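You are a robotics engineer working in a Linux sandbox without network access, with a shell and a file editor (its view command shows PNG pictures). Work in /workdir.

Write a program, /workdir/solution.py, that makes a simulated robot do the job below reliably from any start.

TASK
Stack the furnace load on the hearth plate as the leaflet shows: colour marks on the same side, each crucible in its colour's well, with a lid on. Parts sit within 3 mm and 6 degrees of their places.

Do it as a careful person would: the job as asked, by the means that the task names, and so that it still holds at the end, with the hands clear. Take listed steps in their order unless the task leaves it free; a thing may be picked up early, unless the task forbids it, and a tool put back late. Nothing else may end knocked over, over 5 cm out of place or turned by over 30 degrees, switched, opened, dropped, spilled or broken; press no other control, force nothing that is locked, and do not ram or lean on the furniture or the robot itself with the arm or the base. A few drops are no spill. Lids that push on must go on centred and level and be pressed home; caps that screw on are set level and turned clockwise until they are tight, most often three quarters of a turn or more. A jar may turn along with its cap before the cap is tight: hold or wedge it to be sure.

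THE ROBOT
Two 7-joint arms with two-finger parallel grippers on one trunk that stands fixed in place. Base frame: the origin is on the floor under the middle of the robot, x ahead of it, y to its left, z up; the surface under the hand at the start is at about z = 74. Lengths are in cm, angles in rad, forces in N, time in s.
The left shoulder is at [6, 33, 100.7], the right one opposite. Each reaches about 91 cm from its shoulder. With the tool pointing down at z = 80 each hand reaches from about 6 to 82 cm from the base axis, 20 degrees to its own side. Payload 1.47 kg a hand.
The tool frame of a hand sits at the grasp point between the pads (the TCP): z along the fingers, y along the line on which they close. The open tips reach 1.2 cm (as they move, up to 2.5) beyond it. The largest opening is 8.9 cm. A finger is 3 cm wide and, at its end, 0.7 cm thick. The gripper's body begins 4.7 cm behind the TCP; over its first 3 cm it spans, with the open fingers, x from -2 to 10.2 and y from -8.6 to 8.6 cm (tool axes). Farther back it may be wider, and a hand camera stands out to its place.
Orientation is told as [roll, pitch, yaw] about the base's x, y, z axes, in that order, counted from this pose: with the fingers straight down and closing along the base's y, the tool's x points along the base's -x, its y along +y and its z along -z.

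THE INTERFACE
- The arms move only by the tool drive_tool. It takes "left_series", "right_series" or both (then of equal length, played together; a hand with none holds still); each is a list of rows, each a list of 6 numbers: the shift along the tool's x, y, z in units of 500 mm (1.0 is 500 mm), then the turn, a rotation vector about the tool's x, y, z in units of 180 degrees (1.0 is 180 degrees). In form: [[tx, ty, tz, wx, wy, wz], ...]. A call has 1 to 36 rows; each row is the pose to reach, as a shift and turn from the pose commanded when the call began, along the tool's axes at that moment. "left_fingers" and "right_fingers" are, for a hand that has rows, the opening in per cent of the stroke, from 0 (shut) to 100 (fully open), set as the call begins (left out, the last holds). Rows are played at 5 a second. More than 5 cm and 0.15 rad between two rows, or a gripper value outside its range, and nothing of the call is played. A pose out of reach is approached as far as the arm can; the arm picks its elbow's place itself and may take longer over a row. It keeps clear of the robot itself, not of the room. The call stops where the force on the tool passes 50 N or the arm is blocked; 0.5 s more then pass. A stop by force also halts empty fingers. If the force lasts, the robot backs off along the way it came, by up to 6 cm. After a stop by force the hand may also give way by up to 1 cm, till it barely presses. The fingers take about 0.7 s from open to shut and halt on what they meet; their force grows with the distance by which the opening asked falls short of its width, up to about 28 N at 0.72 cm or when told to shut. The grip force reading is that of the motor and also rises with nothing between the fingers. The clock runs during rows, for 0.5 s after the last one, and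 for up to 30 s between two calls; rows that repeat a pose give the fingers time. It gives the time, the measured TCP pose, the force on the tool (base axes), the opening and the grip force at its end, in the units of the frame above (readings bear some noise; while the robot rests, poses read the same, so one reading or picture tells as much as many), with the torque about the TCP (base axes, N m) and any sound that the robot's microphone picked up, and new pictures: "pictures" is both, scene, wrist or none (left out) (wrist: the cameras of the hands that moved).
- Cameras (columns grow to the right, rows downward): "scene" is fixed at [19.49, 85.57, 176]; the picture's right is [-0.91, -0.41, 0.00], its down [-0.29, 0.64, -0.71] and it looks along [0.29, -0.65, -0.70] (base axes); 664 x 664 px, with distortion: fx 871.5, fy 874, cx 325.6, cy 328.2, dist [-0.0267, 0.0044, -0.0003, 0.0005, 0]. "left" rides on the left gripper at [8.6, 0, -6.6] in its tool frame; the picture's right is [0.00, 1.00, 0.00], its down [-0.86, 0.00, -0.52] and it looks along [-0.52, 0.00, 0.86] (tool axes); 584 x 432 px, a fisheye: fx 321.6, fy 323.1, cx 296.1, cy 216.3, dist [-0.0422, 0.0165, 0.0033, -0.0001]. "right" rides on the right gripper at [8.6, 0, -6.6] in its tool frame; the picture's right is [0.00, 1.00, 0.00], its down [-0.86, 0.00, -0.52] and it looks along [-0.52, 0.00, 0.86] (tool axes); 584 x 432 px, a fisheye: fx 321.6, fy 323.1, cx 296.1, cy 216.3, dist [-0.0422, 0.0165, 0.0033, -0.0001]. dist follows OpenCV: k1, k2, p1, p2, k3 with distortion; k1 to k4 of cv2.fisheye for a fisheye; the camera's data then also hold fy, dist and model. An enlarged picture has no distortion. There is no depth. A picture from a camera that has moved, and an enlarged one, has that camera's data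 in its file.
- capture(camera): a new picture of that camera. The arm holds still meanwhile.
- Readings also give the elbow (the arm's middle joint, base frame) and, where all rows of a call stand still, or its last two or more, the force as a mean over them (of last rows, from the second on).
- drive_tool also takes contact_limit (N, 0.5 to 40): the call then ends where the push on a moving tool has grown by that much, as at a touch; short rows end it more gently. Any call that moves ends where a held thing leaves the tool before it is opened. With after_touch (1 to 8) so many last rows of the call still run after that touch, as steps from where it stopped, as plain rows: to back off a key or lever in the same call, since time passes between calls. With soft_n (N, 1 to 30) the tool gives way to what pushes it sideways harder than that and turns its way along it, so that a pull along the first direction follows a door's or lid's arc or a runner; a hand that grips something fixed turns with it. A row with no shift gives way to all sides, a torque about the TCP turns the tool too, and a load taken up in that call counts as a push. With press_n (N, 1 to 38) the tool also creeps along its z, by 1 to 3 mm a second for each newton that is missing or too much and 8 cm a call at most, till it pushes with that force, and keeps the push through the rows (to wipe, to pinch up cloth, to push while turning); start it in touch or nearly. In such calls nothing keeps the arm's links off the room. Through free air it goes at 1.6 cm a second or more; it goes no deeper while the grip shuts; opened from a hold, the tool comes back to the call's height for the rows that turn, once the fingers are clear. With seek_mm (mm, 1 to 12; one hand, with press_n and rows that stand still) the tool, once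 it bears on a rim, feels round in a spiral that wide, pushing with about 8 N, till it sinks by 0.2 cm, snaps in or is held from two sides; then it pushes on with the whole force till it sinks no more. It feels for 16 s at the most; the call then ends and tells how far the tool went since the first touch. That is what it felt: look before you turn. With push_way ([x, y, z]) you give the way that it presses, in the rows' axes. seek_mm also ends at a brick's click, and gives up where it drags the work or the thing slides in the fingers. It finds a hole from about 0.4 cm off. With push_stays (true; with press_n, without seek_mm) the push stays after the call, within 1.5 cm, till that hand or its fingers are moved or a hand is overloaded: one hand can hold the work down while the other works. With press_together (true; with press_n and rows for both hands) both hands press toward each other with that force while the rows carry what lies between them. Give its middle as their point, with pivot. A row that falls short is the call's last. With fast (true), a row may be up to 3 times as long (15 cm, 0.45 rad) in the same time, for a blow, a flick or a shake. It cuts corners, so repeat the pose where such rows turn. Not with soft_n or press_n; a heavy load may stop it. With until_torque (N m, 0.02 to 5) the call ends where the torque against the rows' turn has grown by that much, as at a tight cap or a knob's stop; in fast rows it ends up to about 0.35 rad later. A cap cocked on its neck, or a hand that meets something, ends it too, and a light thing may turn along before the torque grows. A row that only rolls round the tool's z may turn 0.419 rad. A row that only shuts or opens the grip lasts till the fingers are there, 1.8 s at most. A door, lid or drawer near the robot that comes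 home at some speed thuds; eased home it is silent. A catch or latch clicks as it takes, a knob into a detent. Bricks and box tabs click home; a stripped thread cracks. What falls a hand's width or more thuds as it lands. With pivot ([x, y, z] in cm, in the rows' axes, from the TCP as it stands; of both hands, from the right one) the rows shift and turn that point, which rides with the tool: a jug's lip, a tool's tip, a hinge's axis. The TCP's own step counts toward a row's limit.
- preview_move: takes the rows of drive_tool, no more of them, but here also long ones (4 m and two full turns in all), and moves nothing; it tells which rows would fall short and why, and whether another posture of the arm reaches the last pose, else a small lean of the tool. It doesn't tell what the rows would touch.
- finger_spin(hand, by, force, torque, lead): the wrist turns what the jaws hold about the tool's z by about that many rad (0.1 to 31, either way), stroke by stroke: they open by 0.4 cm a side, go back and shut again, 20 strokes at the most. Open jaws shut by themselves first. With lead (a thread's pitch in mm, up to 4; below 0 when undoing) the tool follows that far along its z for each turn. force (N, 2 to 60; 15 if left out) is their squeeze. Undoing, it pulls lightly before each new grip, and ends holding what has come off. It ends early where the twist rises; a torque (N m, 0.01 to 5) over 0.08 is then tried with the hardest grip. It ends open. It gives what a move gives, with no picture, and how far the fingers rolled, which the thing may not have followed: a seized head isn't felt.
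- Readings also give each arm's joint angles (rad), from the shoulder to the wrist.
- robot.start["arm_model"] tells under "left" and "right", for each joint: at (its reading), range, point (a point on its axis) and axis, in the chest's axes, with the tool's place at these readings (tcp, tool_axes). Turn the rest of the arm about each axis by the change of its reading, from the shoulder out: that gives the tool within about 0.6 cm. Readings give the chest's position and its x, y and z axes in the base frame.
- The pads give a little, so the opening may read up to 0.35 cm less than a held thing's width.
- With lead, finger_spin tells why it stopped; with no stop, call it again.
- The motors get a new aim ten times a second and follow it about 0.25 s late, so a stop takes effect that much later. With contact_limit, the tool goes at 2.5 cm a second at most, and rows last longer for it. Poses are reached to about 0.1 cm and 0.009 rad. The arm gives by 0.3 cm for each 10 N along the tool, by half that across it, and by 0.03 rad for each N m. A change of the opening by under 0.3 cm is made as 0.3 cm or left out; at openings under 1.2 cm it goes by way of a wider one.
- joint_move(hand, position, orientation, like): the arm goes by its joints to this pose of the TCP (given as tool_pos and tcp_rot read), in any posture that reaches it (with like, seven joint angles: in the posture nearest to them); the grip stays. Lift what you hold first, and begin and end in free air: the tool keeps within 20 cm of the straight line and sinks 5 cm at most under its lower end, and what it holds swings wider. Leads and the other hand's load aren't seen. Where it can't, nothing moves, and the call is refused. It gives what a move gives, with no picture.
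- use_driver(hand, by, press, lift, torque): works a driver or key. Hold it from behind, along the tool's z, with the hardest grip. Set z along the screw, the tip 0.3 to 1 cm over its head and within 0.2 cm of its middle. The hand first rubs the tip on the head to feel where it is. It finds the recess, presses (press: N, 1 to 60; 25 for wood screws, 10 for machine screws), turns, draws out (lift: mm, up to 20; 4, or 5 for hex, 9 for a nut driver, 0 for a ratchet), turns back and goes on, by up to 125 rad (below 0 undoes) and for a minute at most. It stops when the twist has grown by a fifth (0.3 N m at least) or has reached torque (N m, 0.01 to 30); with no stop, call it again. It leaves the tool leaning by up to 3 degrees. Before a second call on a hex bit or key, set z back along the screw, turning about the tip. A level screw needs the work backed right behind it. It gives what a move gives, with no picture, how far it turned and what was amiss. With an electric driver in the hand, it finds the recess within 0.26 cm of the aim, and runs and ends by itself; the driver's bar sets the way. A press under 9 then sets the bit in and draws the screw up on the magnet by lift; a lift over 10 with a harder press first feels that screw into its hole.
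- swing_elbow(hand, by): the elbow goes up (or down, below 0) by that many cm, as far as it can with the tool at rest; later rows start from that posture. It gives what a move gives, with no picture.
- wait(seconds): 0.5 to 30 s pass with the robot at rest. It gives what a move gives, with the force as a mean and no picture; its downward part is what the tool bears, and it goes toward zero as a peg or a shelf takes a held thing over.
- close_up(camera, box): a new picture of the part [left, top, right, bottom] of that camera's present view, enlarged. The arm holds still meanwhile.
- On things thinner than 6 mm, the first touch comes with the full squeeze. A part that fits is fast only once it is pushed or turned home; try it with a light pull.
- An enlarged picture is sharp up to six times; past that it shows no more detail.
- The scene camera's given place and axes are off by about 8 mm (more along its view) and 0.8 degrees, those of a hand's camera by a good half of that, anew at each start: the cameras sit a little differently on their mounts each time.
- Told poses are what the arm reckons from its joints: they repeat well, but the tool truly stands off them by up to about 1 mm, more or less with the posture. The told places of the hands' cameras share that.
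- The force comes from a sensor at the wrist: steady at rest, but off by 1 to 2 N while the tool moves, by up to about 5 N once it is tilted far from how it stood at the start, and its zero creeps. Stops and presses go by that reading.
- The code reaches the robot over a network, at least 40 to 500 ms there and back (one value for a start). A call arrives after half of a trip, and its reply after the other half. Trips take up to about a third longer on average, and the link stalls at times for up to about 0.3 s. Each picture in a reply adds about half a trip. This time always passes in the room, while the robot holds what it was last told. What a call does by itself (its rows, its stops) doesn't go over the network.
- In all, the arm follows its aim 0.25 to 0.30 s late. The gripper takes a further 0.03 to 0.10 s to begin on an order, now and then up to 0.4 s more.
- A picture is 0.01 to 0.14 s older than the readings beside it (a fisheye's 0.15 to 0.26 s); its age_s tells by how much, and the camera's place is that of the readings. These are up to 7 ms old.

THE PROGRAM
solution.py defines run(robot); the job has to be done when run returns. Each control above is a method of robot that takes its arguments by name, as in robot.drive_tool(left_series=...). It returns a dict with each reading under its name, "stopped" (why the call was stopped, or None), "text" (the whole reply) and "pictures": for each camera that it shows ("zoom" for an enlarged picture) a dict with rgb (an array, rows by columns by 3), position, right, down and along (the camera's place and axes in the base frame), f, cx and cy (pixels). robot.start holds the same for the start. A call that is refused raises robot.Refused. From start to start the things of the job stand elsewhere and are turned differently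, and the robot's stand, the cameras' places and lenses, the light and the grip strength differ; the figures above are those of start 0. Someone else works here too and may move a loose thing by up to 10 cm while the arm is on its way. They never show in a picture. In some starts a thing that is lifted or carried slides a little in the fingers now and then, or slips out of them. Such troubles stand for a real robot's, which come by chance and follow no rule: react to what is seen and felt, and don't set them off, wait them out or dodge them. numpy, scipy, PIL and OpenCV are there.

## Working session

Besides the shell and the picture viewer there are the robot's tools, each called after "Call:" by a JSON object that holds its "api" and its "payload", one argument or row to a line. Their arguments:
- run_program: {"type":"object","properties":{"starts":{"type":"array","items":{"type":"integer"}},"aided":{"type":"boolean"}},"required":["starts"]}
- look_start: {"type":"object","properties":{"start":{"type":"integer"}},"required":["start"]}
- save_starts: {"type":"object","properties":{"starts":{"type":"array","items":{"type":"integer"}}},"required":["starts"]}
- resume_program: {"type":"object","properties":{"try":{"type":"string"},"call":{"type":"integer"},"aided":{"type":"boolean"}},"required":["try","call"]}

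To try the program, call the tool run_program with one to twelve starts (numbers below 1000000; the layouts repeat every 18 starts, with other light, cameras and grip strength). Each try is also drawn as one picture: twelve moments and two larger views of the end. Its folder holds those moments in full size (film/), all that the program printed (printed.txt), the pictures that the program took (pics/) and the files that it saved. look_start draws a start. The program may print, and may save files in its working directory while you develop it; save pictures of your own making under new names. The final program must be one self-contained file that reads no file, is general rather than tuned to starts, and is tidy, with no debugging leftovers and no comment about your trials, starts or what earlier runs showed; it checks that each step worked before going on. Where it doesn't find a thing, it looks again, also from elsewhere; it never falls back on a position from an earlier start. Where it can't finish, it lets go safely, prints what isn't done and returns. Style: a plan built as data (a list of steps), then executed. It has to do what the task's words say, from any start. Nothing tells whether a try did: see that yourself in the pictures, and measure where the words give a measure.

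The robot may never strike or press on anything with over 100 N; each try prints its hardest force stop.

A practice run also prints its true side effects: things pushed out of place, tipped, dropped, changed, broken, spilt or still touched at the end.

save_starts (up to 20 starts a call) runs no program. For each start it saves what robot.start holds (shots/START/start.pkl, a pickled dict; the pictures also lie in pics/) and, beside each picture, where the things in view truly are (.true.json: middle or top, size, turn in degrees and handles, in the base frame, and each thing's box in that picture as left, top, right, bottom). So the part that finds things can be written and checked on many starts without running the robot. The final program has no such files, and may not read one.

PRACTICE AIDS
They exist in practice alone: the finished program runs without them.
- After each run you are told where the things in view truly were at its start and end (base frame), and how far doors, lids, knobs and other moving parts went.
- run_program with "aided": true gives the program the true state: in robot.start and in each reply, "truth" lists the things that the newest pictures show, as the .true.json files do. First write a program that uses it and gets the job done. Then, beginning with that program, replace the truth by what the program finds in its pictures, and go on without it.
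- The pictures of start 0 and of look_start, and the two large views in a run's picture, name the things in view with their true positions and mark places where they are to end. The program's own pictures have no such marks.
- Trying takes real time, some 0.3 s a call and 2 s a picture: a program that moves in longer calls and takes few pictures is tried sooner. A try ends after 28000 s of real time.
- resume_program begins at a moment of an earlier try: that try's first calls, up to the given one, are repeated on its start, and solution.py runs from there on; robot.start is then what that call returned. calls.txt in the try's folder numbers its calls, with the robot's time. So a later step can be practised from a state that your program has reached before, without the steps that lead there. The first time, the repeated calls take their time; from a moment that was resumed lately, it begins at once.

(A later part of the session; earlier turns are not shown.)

Call:
{"api": "run_program", "payload": {
  "starts": [100,102,112,113,114,115,116,117,118,119,120,121]
}}

```text
start 100: the program ran to its end; ended at 1555 s after 602 calls; force stops 0; side effects: none; picture: runs/030_start100/film.png
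truly, at the start (base frame, cm): hearth plate middle [59.8, -1.8, 75.5], turned 92.0 degrees; kiln shelf middle [71.5, -3.0, 75.1], turned -90.0 degrees; kiln prop middle [72.0, 31.7, 78.4], turned -109.0 degrees; kiln prop middle [70.2, -37.5, 78.4], turned -85.0 degrees; firing ring middle [65.0, 36.9, 75.0], turned -90.0 degrees; red powder crucible middle [72.5, 17.3, 76.4], turned -77.0 degrees; crucible lid middle [53.8, 28.9, 75.3], turned -134.0 degrees; green powder crucible middle [61.0, 30.4, 76.4], turned -20.0 degrees; crucible lid middle [65.0, 17.9, 75.5], turned -90.0 degrees; yellow powder crucible middle [64.4, -38.0, 76.4], turned -85.0 degrees; crucible lid middle [53.3, 22.7, 75.1], turned 100.0 degrees; blue powder crucible middle [57.1, -25.8, 76.4], turned -85.0 degrees; crucible lid middle [58.5, 16.1, 75.6], turned -126.0 degrees; black powder crucible middle [69.7, 22.9, 76.4], turned -44.0 degrees; crucible lid middle [58.2, -38.6, 75.5], turned -85.0 degrees; pink powder crucible middle [59.4, 25.5, 76.4], turned -23.0 degrees
truly, at the end (base frame, cm): hearth plate middle [59.8, -1.8, 75.5], turned 92.0 degrees; kiln shelf middle [59.8, -1.8, 82.7], turned 92.0 degrees; kiln prop middle [59.5, 9.8, 79.2], turned -88.0 degrees; kiln prop middle [60.2, -13.3, 79.2], turned -88.0 degrees; firing ring middle [63.4, -1.7, 76.6], turned -171.0 degrees; red powder crucible middle [60.1, -9.0, 77.5], turned -127.0 degrees; crucible lid middle [53.8, 28.9, 75.3], turned -134.0 degrees; green powder crucible middle [59.9, -4.2, 77.5], turned -169.0 degrees; crucible lid middle [59.9, -4.3, 79.6], turned -132.0 degrees; yellow powder crucible middle [59.8, 0.7, 77.5], turned -20.0 degrees; crucible lid middle [59.8, 0.6, 79.6], turned 43.0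 degrees; blue powder crucible middle [59.6, 5.4, 77.5], turned -175.0 degrees; crucible lid middle [59.7, 5.3, 79.6], turned 103.0 degrees; black powder crucible middle [69.7, 22.9, 76.4], turned -44.0 degrees; crucible lid middle [58.2, -38.6, 75.5], turned -85.0 degrees; pink powder crucible middle [59.4, 25.5, 76.4], turned -23.0 degrees
shelf: the part slipped out of the fingers
black crucible: the part does not stay where it is
black crucible: the part does not stay where it is
black crucible: the part does not stay where it is
black crucible: the part does not stay where it is
black crucible: the part does not stay where it is
black crucible: the part does not stay where it is
black crucible: the part does not stay where it is
black crucible: the part does not stay where it is
Giving up (the part does not stay where it is). Not done: black crucible, pink crucible, purple crucible, orange crucible, lid of the black crucible, lid of the pink crucible, lid of the purple crucible, lid of the orange crucible, inspect the upper tier, take the hands away

start 102: the program ran to its end; ended at 970 s after 399 calls; force stops 0; side effects: none; picture: runs/030_start102/film.png
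truly, at the start (base frame, cm): hearth plate middle [63.8, -1.8, 75.5], turned -88.0 degrees; kiln shelf middle [76.5, -3.0, 75.1], turned -90.0 degrees; kiln prop middle [76.1, 24.1, 78.4], turned -163.0 degrees; kiln prop middle [75.5, -37.2, 78.4], turned -94.0 degrees; firing ring middle [70.0, 36.9, 75.0], turned -90.0 degrees; red powder crucible middle [58.6, 30.6, 76.0], turned 157.0 degrees; crucible lid middle [68.8, 24.8, 75.5], turned 55.0 degrees; green powder crucible middle [77.6, 31.3, 76.4], turned -116.0 degrees; crucible lid middle [70.0, 17.9, 75.5], turned -90.0 degrees; yellow powder crucible middle [69.7, -36.9, 76.4], turned -94.0 degrees; crucible lid middle [65.3, 19.0, 75.5], turned 80.0 degrees; blue powder crucible middle [64.3, -23.7, 76.4], turned -94.0 degrees; crucible lid middle [76.0, 16.1, 75.6], turned -94.0 degrees; black powder crucible middle [58.4, 22.3, 76.0], turned -129.0 degrees; crucible lid middle [63.5, -36.4, 75.5], turned -94.0 degrees; pink powder crucible middle [68.2, 30.6, 76.4], turned -107.0 degrees
truly, at the end (base frame, cm): hearth plate middle [63.8, -1.8, 75.5], turned -88.0 degrees; kiln shelf middle [63.9, -1.7, 82.7], turned -88.0 degrees; kiln prop middle [63.4, 9.8, 79.2], turned 92.0 degrees; kiln prop middle [64.2, -13.3, 79.2], turned -88.0 degrees; firing ring middle [60.2, -1.8, 76.6], turned -174.0 degrees; red powder crucible middle [63.6, 5.4, 77.5], turned 88.0 degrees; crucible lid middle [63.7, 5.4, 86.7], turned 57.0 degrees; green powder crucible middle [63.7, 0.6, 77.5], turned -54.0 degrees; crucible lid middle [63.8, 0.6, 79.6], turned -132.0 degrees; yellow powder crucible middle [63.9, -4.2, 77.5], turned -150.0 degrees; crucible lid middle [63.6, 5.4, 79.6], turned 97.0 degrees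; blue powder crucible middle [64.0, -8.9, 77.5], turned -33.0 degrees; crucible lid middle [63.8, 0.5, 86.7], turned -106.0 degrees; black powder crucible middle [63.7, 5.4, 84.6], turned -142.0 degrees; crucible lid middle [64.1, -8.9, 79.6], turned -31.0 degrees; pink powder crucible middle [63.8, 0.6, 84.6], turned -177.0 degrees

start 112: the program ran to its end; ended at 984 s after 409 calls; force stops 0; side effects: none; picture: runs/030_start112/film.png
truly, at the start (base frame, cm): hearth plate middle [59.3, -4.4, 75.5], turned -89.0 degrees; kiln shelf middle [71.5, -3.0, 75.1], turned -90.0 degrees; kiln prop middle [71.6, 30.7, 78.4], turned -94.0 degrees; kiln prop middle [71.4, -36.9, 78.4], turned -89.0 degrees; firing ring middle [65.0, 36.9, 75.0], turned -90.0 degrees; red powder crucible middle [69.9, 16.6, 76.4], turned 116.0 degrees; crucible lid middle [53.8, 22.2, 75.3], turned -146.0 degrees; green powder crucible middle [58.8, 30.7, 76.4], turned -90.0 degrees; crucible lid middle [65.0, 17.9, 75.5], turned -90.0 degrees; yellow powder crucible middle [65.6, -37.0, 76.4], turned -89.0 degrees; crucible lid middle [71.2, 24.3, 75.5], turned -90.0 degrees; blue powder crucible middle [59.3, -24.2, 76.4], turned -89.0 degrees; crucible lid middle [59.9, 23.0, 75.5], turned -69.0 degrees; black powder crucible middle [65.1, 22.3, 76.4], turned -8.0 degrees; crucible lid middle [59.4, -37.0, 75.5], turned -89.0 degrees; pink powder crucible middle [53.6, 28.5, 76.0], turned -73.0 degrees
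truly, at the end (base frame, cm): hearth plate middle [59.3, -4.4, 75.5], turned -89.0 degrees; kiln shelf middle [59.3, -4.3, 82.7], turned -89.0 degrees; kiln prop middle [59.0, 7.2, 79.2], turned -89.0 degrees; kiln prop middle [59.6, -16.0, 79.2], turned -89.0 degrees; firing ring middle [55.7, -4.4, 76.6], turned -177.0 degrees; red powder crucible middle [59.2, 2.8, 77.5], turned 58.0 degrees; crucible lid middle [59.5, -11.6, 86.7], turned -88.0 degrees; green powder crucible middle [59.2, -2.0, 77.5], turned 149.0 degrees; crucible lid middle [59.2, 2.9, 86.7], turned -104.0 degrees; yellow powder crucible middle [59.3, -6.8, 77.5], turned -31.0 degrees; crucible lid middle [59.3, -2.0, 86.7], turned -149.0 degrees; blue powder crucible middle [59.5, -11.5, 77.5], turned -43.0 degrees; crucible lid middle [59.2, 2.8, 79.6], turned -106.0 degrees; black powder crucible middle [59.2, 2.9, 84.6], turned 38.0 degrees; crucible lid middle [59.3, -6.7, 86.7], turned -73.0 degrees; pink powder crucible middle [59.3, -2.0, 84.6], turned -147.0 degrees

start 113: the program ran to its end; ended at 879 s after 400 calls; force stops 0; side effects: none; picture: runs/030_start113/film.png
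truly, at the start (base frame, cm): hearth plate middle [57.4, 6.5, 75.5], turned -94.0 degrees; kiln shelf middle [70.1, 7.2, 75.1], turned -90.0 degrees; kiln prop middle [70.4, 40.2, 78.4], turned -89.0 degrees; kiln prop middle [70.8, -26.9, 78.4], turned -90.0 degrees; firing ring middle [64.5, 46.3, 75.0], turned -89.0 degrees; red powder crucible middle [71.2, 33.2, 76.4], turned 132.0 degrees; crucible lid middle [57.1, 32.9, 75.5], turned -172.0 degrees; green powder crucible middle [53.6, 25.6, 76.0], turned -122.0 degrees; crucible lid middle [64.9, 27.3, 75.5], turned -89.0 degrees; yellow powder crucible middle [65.0, -26.9, 76.4], turned -90.0 degrees; crucible lid middle [62.1, 39.2, 75.5], turned 149.0 degrees; blue powder crucible middle [58.8, -14.1, 76.4], turned -90.0 degrees; crucible lid middle [71.7, 26.9, 75.5], turned 78.0 degrees; black powder crucible middle [64.1, 33.4, 76.4], turned -72.0 degrees; crucible lid middle [58.8, -26.9, 75.5], turned -90.0 degrees; pink powder crucible middle [56.6, 40.1, 76.4], turned -121.0 degrees
truly, at the end (base frame, cm): hearth plate middle [57.4, 6.5, 75.5], turned -94.0 degrees; kiln shelf middle [57.5, 6.5, 82.7], turned -94.0 degrees; kiln prop middle [58.2, 18.1, 79.2], turned -94.0 degrees; kiln prop middle [56.7, -5.1, 79.2], turned -94.0 degrees; firing ring middle [53.9, 6.8, 76.6], turned -139.0 degrees; red powder crucible middle [57.9, 13.7, 77.5], turned 53.0 degrees; crucible lid middle [57.9, 13.7, 86.7], turned 169.0 degrees; green powder crucible middle [57.6, 8.8, 77.5], turned -68.0 degrees; crucible lid middle [58.0, 13.7, 79.6], turned -93.0 degrees; yellow powder crucible middle [57.3, 4.2, 77.5], turned 25.0 degrees; crucible lid middle [57.2, -0.7, 86.7], turned 129.0 degrees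; blue powder crucible middle [57.0, -0.6, 77.5], turned -36.0 degrees; crucible lid middle [57.7, 8.8, 86.7], turned -16.0 degrees; black powder crucible middle [57.9, 13.7, 84.6], turned -89.0 degrees; crucible lid middle [57.4, 4.2, 86.7], turned -19.0 degrees; pink powder crucible middle [57.7, 8.8, 84.6], turned 173.0 degrees

start 114: the program ran to its end; ended at 804 s after 398 calls; force stops 0; side effects: none; picture: runs/030_start114/film.png
truly, at the start (base frame, cm): hearth plate middle [57.9, 0.7, 75.5], turned -84.0 degrees; kiln shelf middle [71.5, 2.0, 75.1], turned -90.0 degrees; kiln prop middle [69.4, 35.3, 78.4], turned -149.0 degrees; kiln prop middle [69.9, -32.6, 78.4], turned -89.0 degrees; firing ring middle [65.0, 41.9, 75.0], turned -90.0 degrees; red powder crucible middle [65.0, 29.3, 76.4], turned -90.0 degrees; crucible lid middle [60.0, 30.3, 75.5], turned -73.0 degrees; green powder crucible middle [53.2, 28.3, 76.0], turned -158.0 degrees; crucible lid middle [59.4, 23.1, 75.5], turned -164.0 degrees; yellow powder crucible middle [64.1, -32.8, 76.4], turned -89.0 degrees; crucible lid middle [72.9, 26.6, 75.5], turned -163.0 degrees; blue powder crucible middle [57.6, -20.1, 76.4], turned -89.0 degrees; crucible lid middle [65.4, 23.5, 75.5], turned 76.0 degrees; black powder crucible middle [53.7, 33.8, 76.0], turned 126.0 degrees; crucible lid middle [57.9, -32.9, 75.5], turned -89.0 degrees; pink powder crucible middle [65.0, 35.7, 76.4], turned -90.0 degrees
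truly, at the end (base frame, cm): hearth plate middle [57.9, 0.7, 75.5], turned -84.0 degrees; kiln shelf middle [57.9, 0.6, 82.7], turned -84.0 degrees; kiln prop middle [56.7, 12.2, 79.2], turned 96.0 degrees; kiln prop middle [59.1, -10.8, 79.2], turned -84.0 degrees; firing ring middle [54.3, 0.3, 76.6], turned -158.0 degrees; red powder crucible middle [57.2, 7.8, 77.5], turned -157.0 degrees; crucible lid middle [57.1, 7.8, 86.7], turned -83.0 degrees; green powder crucible middle [57.6, 3.0, 77.5], turned 60.0 degrees; crucible lid middle [57.2, 7.8, 79.6], turned 157.0 degrees; yellow powder crucible middle [58.2, -1.8, 77.5], turned -142.0 degrees; crucible lid middle [57.7, 3.0, 86.7], turned 141.0 degrees; blue powder crucible middle [58.7, -6.4, 77.5], turned -24.0 degrees; crucible lid middle [57.6, 3.0, 79.6], turned 37.0 degrees; black powder crucible middle [57.1, 7.8, 84.6], turned 107.0 degrees; crucible lid middle [58.8, -6.4, 86.7], turned -67.0 degrees; pink powder crucible middle [57.7, 3.0, 84.6], turned -160.0 degrees

start 115: the program ran to its end; ended at 842 s after 402 calls; force stops 0; side effects: none; picture: runs/030_start115/film.png
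truly, at the start (base frame, cm): hearth plate middle [61.2, -4.6, 75.5], turned -86.0 degrees; kiln shelf middle [75.1, -2.1, 75.1], turned -85.0 degrees; kiln prop middle [73.6, 29.6, 78.4], turned -2.0 degrees; kiln prop middle [75.8, -36.9, 78.4], turned -90.0 degrees; firing ring middle [70.0, 36.9, 75.0], turned -90.0 degrees; red powder crucible middle [70.0, 24.3, 76.4], turned -90.0 degrees; crucible lid middle [64.1, 26.3, 75.5], turned 91.0 degrees; green powder crucible middle [58.7, 24.8, 76.0], turned 103.0 degrees; crucible lid middle [68.6, 18.1, 75.5], turned -171.0 degrees; yellow powder crucible middle [70.0, -36.9, 76.4], turned -90.0 degrees; crucible lid middle [69.8, 30.0, 75.5], turned -101.0 degrees; blue powder crucible middle [63.8, -24.1, 76.4], turned -90.0 degrees; crucible lid middle [76.2, 17.9, 75.5], turned -90.0 degrees; black powder crucible middle [65.0, 31.3, 76.4], turned -168.0 degrees; crucible lid middle [63.8, -36.9, 75.5], turned -90.0 degrees; pink powder crucible middle [58.7, 16.6, 76.0], turned -114.0 degrees
truly, at the end (base frame, cm): hearth plate middle [61.2, -4.6, 75.5], turned -86.0 degrees; kiln shelf middle [61.3, -4.6, 82.7], turned -86.0 degrees; kiln prop middle [60.4, 7.0, 79.2], turned -86.0 degrees; kiln prop middle [62.2, -16.2, 79.2], turned -86.0 degrees; firing ring middle [57.7, -4.8, 76.6], turned -131.0 degrees; red powder crucible middle [60.7, 2.6, 77.5], turned -175.0 degrees; crucible lid middle [60.9, 2.5, 86.7], turned 81.0 degrees; green powder crucible middle [61.1, -2.2, 77.5], turned 0.0 degrees; crucible lid middle [60.7, 2.5, 79.6], turned 149.0 degrees; yellow powder crucible middle [61.5, -6.9, 77.5], turned -145.0 degrees; crucible lid middle [61.2, -2.3, 86.7], turned -157.0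 degrees; blue powder crucible middle [61.8, -11.7, 77.5], turned -70.0 degrees; crucible lid middle [61.9, -11.7, 86.7], turned -116.0 degrees; black powder crucible middle [60.8, 2.5, 84.6], turned 176.0 degrees; crucible lid middle [61.6, -6.9, 79.6], turned -25.0 degrees; pink powder crucible middle [61.2, -2.3, 84.6], turned -170.0 degrees

start 116: the program ran to its end; ended at 848 s after 413 calls; force stops 0; side effects: none; picture: runs/030_start116/film.png
truly, at the start (base frame, cm): hearth plate middle [55.8, -9.4, 75.5], turned -84.0 degrees; kiln shelf middle [69.7, -8.7, 75.1], turned -86.0 degrees; kiln prop middle [73.8, 21.4, 78.4], turned 163.0 degrees; kiln prop middle [71.2, -42.1, 78.4], turned -84.0 degrees; firing ring middle [65.6, 32.8, 75.0], turned -91.0 degrees; red powder crucible middle [53.6, 19.6, 76.0], turned 73.0 degrees; crucible lid middle [53.6, 26.3, 75.1], turned 65.0 degrees; green powder crucible middle [59.3, 26.7, 76.4], turned -91.0 degrees; crucible lid middle [65.2, 13.8, 75.5], turned -91.0 degrees; yellow powder crucible middle [65.4, -42.7, 76.4], turned -84.0 degrees; crucible lid middle [67.4, 21.7, 75.5], turned -1.0 degrees; blue powder crucible middle [57.9, -30.7, 76.4], turned -84.0 degrees; crucible lid middle [71.4, 13.7, 75.5], turned -91.0 degrees; black powder crucible middle [59.0, 18.6, 76.4], turned -23.0 degrees; crucible lid middle [59.2, -43.4, 75.5], turned -84.0 degrees; pink powder crucible middle [65.4, 26.6, 76.4], turned -91.0 degrees
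truly, at the end (base frame, cm): hearth plate middle [55.8, -9.4, 75.5], turned -84.0 degrees; kiln shelf middle [55.9, -9.3, 82.7], turned -84.0 degrees; kiln prop middle [54.7, 2.2, 79.2], turned 96.0 degrees; kiln prop middle [57.0, -20.9, 79.2], turned -84.0 degrees; firing ring middle [52.3, -9.7, 76.6], turned -175.0 degrees; red powder crucible middle [55.1, -2.3, 77.5], turned 19.0 degrees; crucible lid middle [56.6, -16.6, 86.7], turned -20.0 degrees; green powder crucible middle [55.6, -7.1, 77.5], turned 153.0 degrees; crucible lid middle [55.2, -2.4, 79.6], turned -130.0 degrees; yellow powder crucible middle [56.1, -11.8, 77.5], turned -124.0 degrees; crucible lid middle [55.6, -7.0, 86.7], turned -40.0 degrees; blue powder crucible middle [56.6, -16.5, 77.5], turned -3.0 degrees; crucible lid middle [55.2, -2.1, 86.7], turned -68.0 degrees; black powder crucible middle [55.2, -2.2, 84.6], turned -86.0 degrees; crucible lid middle [56.1, -11.6, 86.7], turned -4.0 degrees; pink powder crucible middle [55.7, -7.0, 84.6], turned -176.0 degrees
black crucible: the part is not between the fingers

start 117: the program ran to its end; ended at 957 s after 396 calls; force stops 0; side effects: none; picture: runs/030_start117/film.png
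truly, at the start (base frame, cm): hearth plate middle [58.1, -13.4, 75.5], turned -98.0 degrees; kiln shelf middle [71.5, -13.0, 75.1], turned -90.0 degrees; kiln prop middle [71.3, 20.4, 78.4], turned -89.0 degrees; kiln prop middle [70.8, -46.9, 78.4], turned -90.0 degrees; firing ring middle [65.4, 26.5, 75.0], turned -89.0 degrees; red powder crucible middle [71.8, 15.8, 76.4], turned 61.0 degrees; crucible lid middle [53.8, 21.0, 75.1], turned -117.0 degrees; green powder crucible middle [64.9, 7.8, 76.4], turned -121.0 degrees; crucible lid middle [65.5, 18.5, 75.5], turned 9.0 degrees; yellow powder crucible middle [65.0, -46.9, 76.4], turned -90.0 degrees; crucible lid middle [53.8, 10.1, 75.1], turned 93.0 degrees; blue powder crucible middle [58.8, -34.1, 76.4], turned -90.0 degrees; crucible lid middle [73.8, 6.0, 75.5], turned -33.0 degrees; black powder crucible middle [59.5, 7.4, 76.4], turned -89.0 degrees; crucible lid middle [58.8, -46.9, 75.5], turned -90.0 degrees; pink powder crucible middle [60.8, 15.0, 76.4], turned 119.0 degrees
truly, at the end (base frame, cm): hearth plate middle [58.1, -13.4, 75.5], turned -98.0 degrees; kiln shelf middle [58.2, -13.5, 82.7], turned -98.0 degrees; kiln prop middle [59.8, -2.0, 79.2], turned -98.0 degrees; kiln prop middle [56.5, -24.9, 79.2], turned -98.0 degrees; firing ring middle [54.6, -12.9, 76.6], turned -128.0 degrees; red powder crucible middle [59.2, -6.3, 77.5], turned -9.0 degrees; crucible lid middle [58.0, -15.8, 86.7], turned -156.0 degrees; green powder crucible middle [58.5, -11.1, 77.5], turned -100.0 degrees; crucible lid middle [59.3, -6.4, 86.7], turned 1.0 degrees; yellow powder crucible middle [57.9, -15.8, 77.5], turned -22.0 degrees; crucible lid middle [59.2, -6.4, 79.6], turned 100.0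 degrees; blue powder crucible middle [57.1, -20.5, 77.5], turned -23.0 degrees; crucible lid middle [57.2, -20.6, 86.7], turned -71.0 degrees; black powder crucible middle [59.2, -6.4, 84.6], turned -96.0 degrees; crucible lid middle [58.6, -11.1, 86.7], turned -23.0 degrees; pink powder crucible middle [58.6, -11.1, 84.6], turned 127.0 degrees

start 118: the program ran to its end; ended at 910 s after 403 calls; force stops 0; side effects: none; picture: runs/030_start118/film.png
truly, at the start (base frame, cm): hearth plate middle [59.8, -1.8, 75.5], turned 92.0 degrees; kiln shelf middle [71.5, -3.0, 75.1], turned -90.0 degrees; kiln prop middle [72.0, 31.7, 78.4], turned -109.0 degrees; kiln prop middle [70.2, -37.5, 78.4], turned -85.0 degrees; firing ring middle [65.0, 36.9, 75.0], turned -90.0 degrees; red powder crucible middle [72.5, 17.3, 76.4], turned -77.0 degrees; crucible lid middle [53.8, 28.9, 75.3], turned -134.0 degrees; green powder crucible middle [61.0, 30.4, 76.4], turned -20.0 degrees; crucible lid middle [65.0, 17.9, 75.5], turned -90.0 degrees; yellow powder crucible middle [64.4, -38.0, 76.4], turned -85.0 degrees; crucible lid middle [53.3, 22.7, 75.1], turned 100.0 degrees; blue powder crucible middle [57.1, -25.8, 76.4], turned -85.0 degrees; crucible lid middle [58.5, 16.1, 75.6], turned -126.0 degrees; black powder crucible middle [69.7, 22.9, 76.4], turned -44.0 degrees; crucible lid middle [58.2, -38.6, 75.5], turned -85.0 degrees; pink powder crucible middle [59.4, 25.5, 76.4], turned -23.0 degrees
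truly, at the end (base frame, cm): hearth plate middle [59.8, -1.8, 75.5], turned 92.0 degrees; kiln shelf middle [59.8, -1.7, 82.7], turned 92.0 degrees; kiln prop middle [59.5, 9.8, 79.2], turned -88.0 degrees; kiln prop middle [60.2, -13.4, 79.2], turned -88.0 degrees; firing ring middle [63.3, -1.7, 76.6], turned -162.0 degrees; red powder crucible middle [60.0, -9.0, 77.5], turned -121.0 degrees; crucible lid middle [59.7, 5.5, 86.7], turned 153.0 degrees; green powder crucible middle [59.9, -4.2, 77.5], turned 177.0 degrees; crucible lid middle [60.0, -4.3, 79.6], turned -148.0 degrees; yellow powder crucible middle [59.8, 0.6, 77.5], turned -19.0 degrees; crucible lid middle [59.7, 0.6, 79.6], turned 56.0 degrees; blue powder crucible middle [59.6, 5.5, 77.5], turned -159.0 degrees; crucible lid middle [59.7, 5.5, 79.6], turned 102.0 degrees; black powder crucible middle [60.1, -9.0, 84.6], turned -82.0 degrees; crucible lid middle [59.8, 0.8, 86.7], turned -23.0 degrees; pink powder crucible middle [59.9, -4.1, 84.6], turned -69.0 degrees

start 119: the program ran to its end; ended at 829 s after 410 calls; force stops 0; side effects: none; picture: runs/030_start119/film.png
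truly, at the start (base frame, cm): hearth plate middle [63.5, -8.3, 75.5], turned -88.0 degrees; kiln shelf middle [76.5, -8.0, 75.1], turned -90.0 degrees; kiln prop middle [71.4, 23.1, 78.4], turned -96.0 degrees; kiln prop middle [73.9, -40.7, 78.4], turned -89.0 degrees; firing ring middle [70.0, 31.9, 75.0], turned -90.0 degrees; red powder crucible middle [71.7, 18.0, 76.4], turned -161.0 degrees; crucible lid middle [66.5, 26.2, 75.5], turned -94.0 degrees; green powder crucible middle [77.4, 25.9, 76.4], turned -165.0 degrees; crucible lid middle [70.0, 12.9, 75.5], turned -90.0 degrees; yellow powder crucible middle [68.1, -40.8, 76.4], turned -89.0 degrees; crucible lid middle [76.2, 19.3, 75.5], turned -90.0 degrees; blue powder crucible middle [61.7, -28.1, 76.4], turned -89.0 degrees; crucible lid middle [76.2, 12.9, 75.5], turned -90.0 degrees; black powder crucible middle [63.8, 12.9, 76.4], turned -90.0 degrees; crucible lid middle [61.9, -40.9, 75.5], turned -89.0 degrees; pink powder crucible middle [58.5, 24.6, 76.0], turned -50.0 degrees
truly, at the end (base frame, cm): hearth plate middle [63.5, -8.3, 75.5], turned -88.0 degrees; kiln shelf middle [63.6, -8.2, 82.7], turned -87.0 degrees; kiln prop middle [63.1, 3.3, 79.2], turned -88.0 degrees; kiln prop middle [64.0, -19.8, 79.2], turned -88.0 degrees; firing ring middle [60.0, -8.4, 76.6], turned -135.0 degrees; red powder crucible middle [63.2, -1.1, 77.5], turned 94.0 degrees; crucible lid middle [63.3, -1.2, 86.7], turned -108.0 degrees; green powder crucible middle [63.5, -5.9, 77.5], turned 97.0 degrees; crucible lid middle [63.2, -1.2, 79.6], turned -133.0 degrees; yellow powder crucible middle [63.7, -10.6, 77.5], turned -147.0 degrees; crucible lid middle [64.1, -15.5, 86.7], turned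 -115.0 degrees; blue powder crucible middle [63.9, -15.4, 77.5], turned -26.0 degrees; crucible lid middle [63.8, -10.6, 86.7], turned -117.0 degrees; black powder crucible middle [63.3, -1.1, 84.6], turned -104.0 degrees; crucible lid middle [63.6, -5.9, 86.7], turned 3.0 degrees; pink powder crucible middle [63.6, -5.9, 84.6], turned -109.0 degrees

start 120: the program ran to its end; ended at 999 s after 395 calls; force stops 0; side effects: none; picture: runs/030_start120/film.png
truly, at the start (base frame, cm): hearth plate middle [63.8, -1.8, 75.5], turned -88.0 degrees; kiln shelf middle [76.5, -3.0, 75.1], turned -90.0 degrees; kiln prop middle [76.1, 24.1, 78.4], turned -163.0 degrees; kiln prop middle [75.5, -37.2, 78.4], turned -94.0 degrees; firing ring middle [70.0, 36.9, 75.0], turned -90.0 degrees; red powder crucible middle [58.6, 30.6, 76.0], turned 157.0 degrees; crucible lid middle [68.8, 24.8, 75.5], turned 55.0 degrees; green powder crucible middle [77.6, 31.3, 76.4], turned -116.0 degrees; crucible lid middle [70.0, 17.9, 75.5], turned -90.0 degrees; yellow powder crucible middle [69.7, -36.9, 76.4], turned -94.0 degrees; crucible lid middle [65.3, 19.0, 75.5], turned 80.0 degrees; blue powder crucible middle [64.3, -23.7, 76.4], turned -94.0 degrees; crucible lid middle [76.0, 16.1, 75.6], turned -94.0 degrees; black powder crucible middle [58.4, 22.3, 76.0], turned -129.0 degrees; crucible lid middle [63.5, -36.4, 75.5], turned -94.0 degrees; pink powder crucible middle [68.2, 30.6, 76.4], turned -107.0 degrees
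truly, at the end (base frame, cm): hearth plate middle [63.8, -1.8, 75.5], turned -88.0 degrees; kiln shelf middle [63.8, -1.7, 82.7], turned -88.0 degrees; kiln prop middle [63.4, 9.8, 79.2], turned 92.0 degrees; kiln prop middle [64.2, -13.3, 79.2], turned -88.0 degrees; firing ring middle [60.2, -1.9, 76.6], turned -118.0 degrees; red powder crucible middle [63.6, 5.4, 77.5], turned 83.0 degrees; crucible lid middle [63.7, 5.4, 86.7], turned 43.0 degrees; green powder crucible middle [63.7, 0.6, 77.5], turned -54.0 degrees; crucible lid middle [63.8, 0.5, 79.6], turned -133.0 degrees; yellow powder crucible middle [63.9, -4.2, 77.5], turned -151.0 degrees; crucible lid middle [63.6, 5.4, 79.6], turned 96.0 degrees; blue powder crucible middle [64.1, -8.9, 77.5], turned -30.0 degrees; crucible lid middle [63.9, 0.6, 86.7], turned -113.0 degrees; black powder crucible middle [63.7, 5.4, 84.6], turned -140.0 degrees; crucible lid middle [64.1, -8.9, 79.6], turned -32.0 degrees; pink powder crucible middle [63.9, 0.6, 84.6], turned 179.0 degrees

start 121: the program ran to its end; ended at 913 s after 402 calls; force stops 0; side effects: none; picture: runs/030_start121/film.png
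truly, at the start (base frame, cm): hearth plate middle [62.6, -12.2, 75.5], turned -91.0 degrees; kiln shelf middle [76.5, -13.0, 75.1], turned -90.0 degrees; kiln prop middle [75.8, 20.7, 78.4], turned -90.0 degrees; kiln prop middle [74.2, -47.0, 78.4], turned -90.0 degrees; firing ring middle [70.0, 26.9, 75.0], turned -90.0 degrees; red powder crucible middle [75.9, 16.4, 76.4], turned -156.0 degrees; crucible lid middle [63.8, 14.3, 75.5], turned -90.0 degrees; green powder crucible middle [61.7, 19.5, 76.4], turned -162.0 degrees; crucible lid middle [72.0, 6.2, 75.6], turned 34.0 degrees; yellow powder crucible middle [68.4, -47.0, 76.4], turned -90.0 degrees; crucible lid middle [78.1, 7.3, 75.5], turned 174.0 degrees; blue powder crucible middle [62.2, -34.2, 76.4], turned -90.0 degrees; crucible lid middle [58.8, 11.9, 75.3], turned 143.0 degrees; black powder crucible middle [63.8, 7.9, 76.4], turned -90.0 degrees; crucible lid middle [62.2, -47.0, 75.5], turned -90.0 degrees; pink powder crucible middle [70.0, 20.7, 76.4], turned -90.0 degrees
truly, at the end (base frame, cm): hearth plate middle [62.6, -12.2, 75.5], turned -91.0 degrees; kiln shelf middle [62.7, -12.2, 82.7], turned -91.0 degrees; kiln prop middle [62.9, -0.6, 79.2], turned -91.0 degrees; kiln prop middle [62.5, -23.8, 79.2], turned -91.0 degrees; firing ring middle [59.1, -12.1, 76.6], turned -104.0 degrees; red powder crucible middle [62.8, -5.0, 77.5], turned 130.0 degrees; crucible lid middle [62.7, -14.6, 86.7], turned -120.0 degrees; green powder crucible middle [62.7, -9.8, 77.5], turned 138.0 degrees; crucible lid middle [62.8, -9.8, 86.7], turned 33.0 degrees; yellow powder crucible middle [62.7, -14.6, 77.5], turned -135.0 degrees; crucible lid middle [62.7, -19.3, 86.7], turned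 144.0 degrees; blue powder crucible middle [62.6, -19.4, 77.5], turned -6.0 degrees; crucible lid middle [62.9, -5.0, 79.6], turned 126.0 degrees; black powder crucible middle [62.9, -5.0, 84.6], turned -77.0 degrees; crucible lid middle [62.8, -5.0, 86.7], turned -61.0 degrees; pink powder crucible middle [62.8, -9.8, 84.6], turned -153.0 degrees
```

```bash
cd /workdir; cat dev/sum.sh; dev/sum.sh 030 | head -100; sed -n '/STEP black crucible/,$p' runs/030_start100/out.txt | head -120
```

```text
#!/bin/bash
cd /workdir; for d in runs/$1_*; do echo "== $d $(grep -c 'SITS.*True' $d/out.txt) $(tail -1 $d/out.txt)"; grep -E '!!|seek_mm|SITS.*False|out of reach|blocked|leant|Traceback' $d/out.txt | cut -c1-${2:-150} | head -${3:-25}; done
== runs/030_start100 26 1554.5 cpu 638.63889911
 602.4 !! put the part slipped out of the fingers
 786.0 !! put the part does not stay where it is
 903.2 !! put the part does not stay where it is
1017.3 !! put the part does not stay where it is
1126.1 !! put the part does not stay where it is
1232.4 !! put the part does not stay where it is
1338.8 !! put the part does not stay where it is
1440.0 !! put the part does not stay where it is
1544.9 !! put the part does not stay where it is
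1544.9 !! GIVE UP Traceback (most recent call last):
    self.pick(self.unblocked(self.approach(place)))
== runs/030_start102 31  969.7 cpu 173.279270759
== runs/030_start112 31  983.4 cpu 192.634950902
== runs/030_start113 31  879.0 cpu 177.780671752
== runs/030_start114 31  804.2 cpu 170.607199545
== runs/030_start115 31  842.3 cpu 170.70988210099998
== runs/030_start116 31  847.7 cpu 186.372528109
 566.6 !! put the part is not between the fingers
== runs/030_start117 31  956.9 cpu 170.55048688
== runs/030_start118 31  910.1 cpu 176.401809185
== runs/030_start119 31  828.9 cpu 177.94686695500002
== runs/030_start120 31  998.9 cpu 188.93267327499998
== runs/030_start121 31  912.7 cpu 173.573310857
 660.2 == STEP black crucible
 660.2   grasp left True [69.77 22.91 74.60|-0.6 -0.0 -0.0] tool [-16. -10.  -0.] w 2.7 cost 2.7
 666.3   unwind right [ 10.  16. -45. 100.  12.  69.  -9.]
 668.2    -> [-30.  12.  -1. 100.   1.  68.  -1.] [51.95 -60.04 98.20|-30.0 -0.2 0.3]
 671.7   v82 refresh gone black(69.8,22.9,t0) new
 679.1   v83 refresh gone new black(69.8,22.9,t0)
 679.1   grasp left True [69.83 22.89 74.66|-0.4 0.0 0.0] tool [-15. -10.  -0.] w 2.7 cost 2.7
 688.2   v84 refresh gone black(69.8,22.9,t0) new
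 696.2   v85 refresh gone new black(69.9,22.9,t0)
 696.2   grasp left True [69.87 22.93 74.25|0.3 0.0 0.0] tool [-15. -10.  -0.] w 2.7 cost 2.7
 705.0   v86 refresh gone black(69.9,22.9,t0) new
 712.1   v87 refresh gone new black(69.8,22.9,t0)
 712.1   grasp left True [69.82 22.91 74.67|-1.1 0.0 0.0] tool [-16. -10.  -0.] w 2.7 cost 2.7
 722.0   v88 refresh gone black(69.8,22.9,t0) new
 728.8   v89 refresh gone new black(69.9,22.9,t0)
 728.8   grasp left True [69.87 22.89 74.25|0.0 0.0 0.0] tool [-15. -10.  -0.] w 2.7 cost 2.7
 738.3   v90 refresh gone black(69.9,22.9,t0) new
 745.7   v91 refresh gone new black(69.9,22.9,t0)
 745.7   grasp left True [69.85 22.88 74.25|-0.0 0.0 0.0] tool [-15. -10.   0.] w 2.7 cost 2.7
 753.1   v92 refresh gone black(69.9,22.9,t0) new
 759.9   v93 refresh gone new black(69.8,22.9,t0)
 759.9   grasp left True [69.81 22.88 74.66|1.1 0.0 0.0] tool [-14. -10.  -0.] w 2.7 cost 2.7
 767.9   v94 refresh gone black(69.8,22.9,t0) new
 775.6   v95 refresh gone new black(69.9,22.9,t0)
 775.6   grasp left True [69.88 22.90 74.25|0.9 0.0 -0.0] tool [-14. -10.  -0.] w 2.7 cost 2.7
 786.0   v96 refresh gone black(69.9,22.9,t0) new
 786.0 !! put the part does not stay where it is
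 786.0 == STEP black crucible
 792.8   v97 refresh gone new black(69.8,22.9,t0)
 792.8   grasp left True [69.81 22.87 74.67|-1.2 0.0 0.0] tool [-16. -10.  -0.] w 2.7 cost 2.7
 802.6   v98 refresh gone black(69.8,22.9,t0) new
 810.0   v99 refresh gone new black(69.9,22.9,t0)
 810.0   grasp left True [69.87 22.92 74.25|0.5 0.0 -0.0] tool [-14. -10.  -0.] w 2.7 cost 2.7
 819.0   v100 refresh gone black(69.9,22.9,t0) new
 825.5   v101 refresh gone new black(69.8,22.9,t0)
 825.5   grasp left True [69.82 22.90 74.66|0.5 0.0 0.0] tool [-15. -10.   0.] w 2.7 cost 2.7
 833.6   v102 refresh gone black(69.8,22.9,t0) new
 840.8   v103 refresh gone new black(69.8,22.9,t0)
 840.8   grasp left True [69.80 22.88 74.67|0.2 0.0 -0.0] tool [-15. -10.  -0.] w 2.7 cost 2.7
 848.4   v104 refresh gone black(69.8,22.9,t0) new
 854.3   v105 refresh gone new black(69.9,22.9,t0)
 854.3   grasp left True [69.86 22.87 74.25|-0.7 0.0 0.0] tool [-16. -10.  -0.] w 2.7 cost 2.7
 861.6   v106 refresh gone black(69.9,22.9,t0) new
 867.4   v107 refresh gone new black(69.9,22.9,t0)
 867.4   grasp left True [69.87 22.90 74.25|0.5 0.0 0.0] tool [-14. -10.  -0.] w 2.7 cost 2.7
 875.1   v108 refresh gone black(69.9,22.9,t0) new
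 881.8   v109 refresh gone new black(69.8,22.9,t0)
 881.8   grasp left True [69.85 22.92 74.66|-0.3 0.0 0.0] tool [-15. -10.  -0.] w 2.7 cost 2.7
 889.3   v110 refresh gone black(69.8,22.9,t0) new
 895.8   v111 refresh gone new black(69.9,22.9,t0)
 895.8   grasp left True [69.89 22.86 74.25|-0.3 0.0 0.0] tool [-15. -10.  -0.] w 2.7 cost 2.7
 903.2   v112 refresh gone black(69.9,22.9,t0) new
 903.2 !! put the part does not stay where it is
 903.2 == STEP black crucible
 909.6   v113 refresh gone new black(69.8,22.9,t0)
 909.6   grasp left True [69.85 22.87 74.25|-1.0 0.0 0.0] tool [-16. -10.   0.] w 2.7 cost 2.7
 916.8   v114 refresh gone black(69.8,22.9,t0) new
 923.3   v115 refresh gone new black(69.8,22.9,t0)
 923.3   grasp left True [69.81 22.90 74.66|-0.6 0.0 0.0] tool [-16. -10.   0.] w 2.7 cost 2.7
 930.7   v116 refresh gone black(69.8,22.9,t0) new
 936.8   v117 refresh gone new black(69.8,22.9,t0)
 936.8   grasp left True [69.82 22.89 74.25|0.0 0.0 0.0] tool [-15. -10.   0.] w 2.7 cost 2.7
 944.0   v118 refresh gone black(69.8,22.9,t0) new
 950.1   v119 refresh gone new black(69.9,22.9,t0)
 950.1   grasp left True [69.86 22.90 74.25|0.1 0.0 -0.0] tool [-15. -10.  -0.] w 2.7 cost 2.7
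 957.2   v120 refresh gone black(69.9,22.9,t0) new
 964.7   v121 refresh gone new black(69.9,22.9,t0)
 964.7   grasp left True [69.85 22.92 74.66|0.3 0.0 -0.0] tool [-15. -10.  -0.] w 2.7 cost 2.7
 973.4   v122 refresh gone black(69.9,22.9,t0) new
 981.1   v123 refresh gone new black(69.9,22.9,t0)
 981.1   grasp left True [69.88 22.87 74.25|-0.2 0.0 0.0] tool [-15. -10.   0.] w 2.7 cost 2.7
 989.9   v124 refresh gone black(69.9,22.9,t0) new
 996.2   v125 refresh gone new black(69.9,22.9,t0)
 996.2   grasp left True [69.88 22.88 74.26|-0.4 0.0 0.0] tool [-15. -10.  -0.] w 2.7 cost 2.7
1003.2   v126 refresh gone black(69.9,22.9,t0) new
1009.9   v127 refresh gone new black(69.8,22.9,t0)
1009.9   grasp left True [69.80 22.88 74.66|-0.3 0.0 0.0] tool [-15. -10.  -0.] w 2.7 cost 2.7
1017.3   v128 refresh gone black(69.8,22.9,t0) new
1017.3 !! put the part does not stay where it is
1017.3 == STEP black crucible
1023.7   v129 refresh gone new black(69.9,22.9,t0)
1023.7   grasp left True [69.86 22.87 74.25|-0.7 0.0 0.0] tool [-16. -10.  -0.] w 2.7 cost 2.7
1031.3   v130 refresh gone black(69.9,22.9,t0) new
1037.9   v131 refresh gone new black(69.8,22.9,t0)
1037.9   grasp left True [69.80 22.87 74.25|-0.3 0.0 0.0] tool [-15. -10.   0.] w 2.7 cost 2.7
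1045.7   v132 refresh gone black(69.8,22.9,t0) new
1051.5   v133 refresh gone new black(69.8,22.9,t0)
1051.5   grasp left True [69.80 22.91 74.66|-0.8 0.0 0.0] tool [-16. -10.  -0.] w 2.7 cost 2.7
1058.2   v134 refresh gone black(69.8,22.9,t0) new
1064.7   v135 refresh gone new black(69.8,22.9,t0)
1064.7   grasp left True [69.82 22.89 74.25|-0.1 0.0 0.0] tool [-15. -10.   0.] w 2.7 cost 2.7
1071.8   v136 refresh gone black(69.8,22.9,t0) new
1079.2   v137 refresh gone new black(69.8,22.9,t0)
1079.2   grasp left True [69.83 22.90 74.25|0.4 0.0 -0.0] tool [-15. -10.  -0.] w 2.7 cost 2.7
1087.0   v138 refresh gone black(69.8,22.9,t0) new
1093.3   v139 refresh gone new black(69.8,22.9,t0)
1093.3   grasp left True [69.85 22.91 74.25|-0.2 0.0 0.0] tool [-15. -10.  -0.] w 2.7 cost 2.7
1100.4   v140 refresh gone black(69.8,22.9,t0) new
1106.2   v141 refresh gone new black(69.8,22.9,t0)
1106.2   grasp left True [69.80 22.90 74.66|-0.5 0.0 0.0] tool [-15. -10.  -0.] w 2.7 cost 2.7
1113.5   v142 refresh gone black(69.8,22.9,t0) new
1119.2   v143 refresh gone new black(69.8,22.9,t0)
1119.2   grasp left True [69.82 22.92 74.25|-0.9 0.0 0.0] tool [-16. -10.   0.] w 2.7 cost 2.7
1126.1   v144 refresh gone black(69.8,22.9,t0) new
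1126.1 !! put the part does not stay where it is
1126.1 == STEP black crucible
1132.1   v145 refresh gone new black(69.8,23.0,t0)
1132.1   grasp left True [69.83 22.95 74.26|0.4 0.0 0.0] tool [-15. -10.  -0.] w 2.7 cost 2.7
1139.9   v146 refresh gone black(69.8,23.0,t0) new
1146.1   v147 refresh gone new black(69.8,22.9,t0)
1146.1   grasp left True [69.82 22.88 74.25|0.6 0.0 0.0] tool [-14. -10.  -0.] w 2.7 cost 2.7
1153.0   v148 refresh gone black(69.8,22.9,t0) new
1159.0   v149 refresh gone new black(69.8,22.9,t0)
1159.0   grasp left True [69.80 22.87 74.66|-0.3 0.0 0.0] tool [-15. -10.  -0.] w 2.7 cost 2.7
1166.0   v150 refresh gone black(69.8,22.9,t0) new
1171.9   v151 refresh gone new black(69.8,22.9,t0)
1171.9   grasp left True [69.82 22.90 74.25|-0.3 0.0 -0.0] tool [-15. -10.  -0.] w 2.7 cost 2.7
1179.1   v152 refresh gone black(69.8,22.9,t0) new
1185.4   v153 refresh gone new black(69.9,23.0,t0)
1185.4   grasp left True [69.86 22.95 74.25|-0.1 0.0 0.0] tool [-15. -10.  -0.] w 2.7 cost 2.7
```

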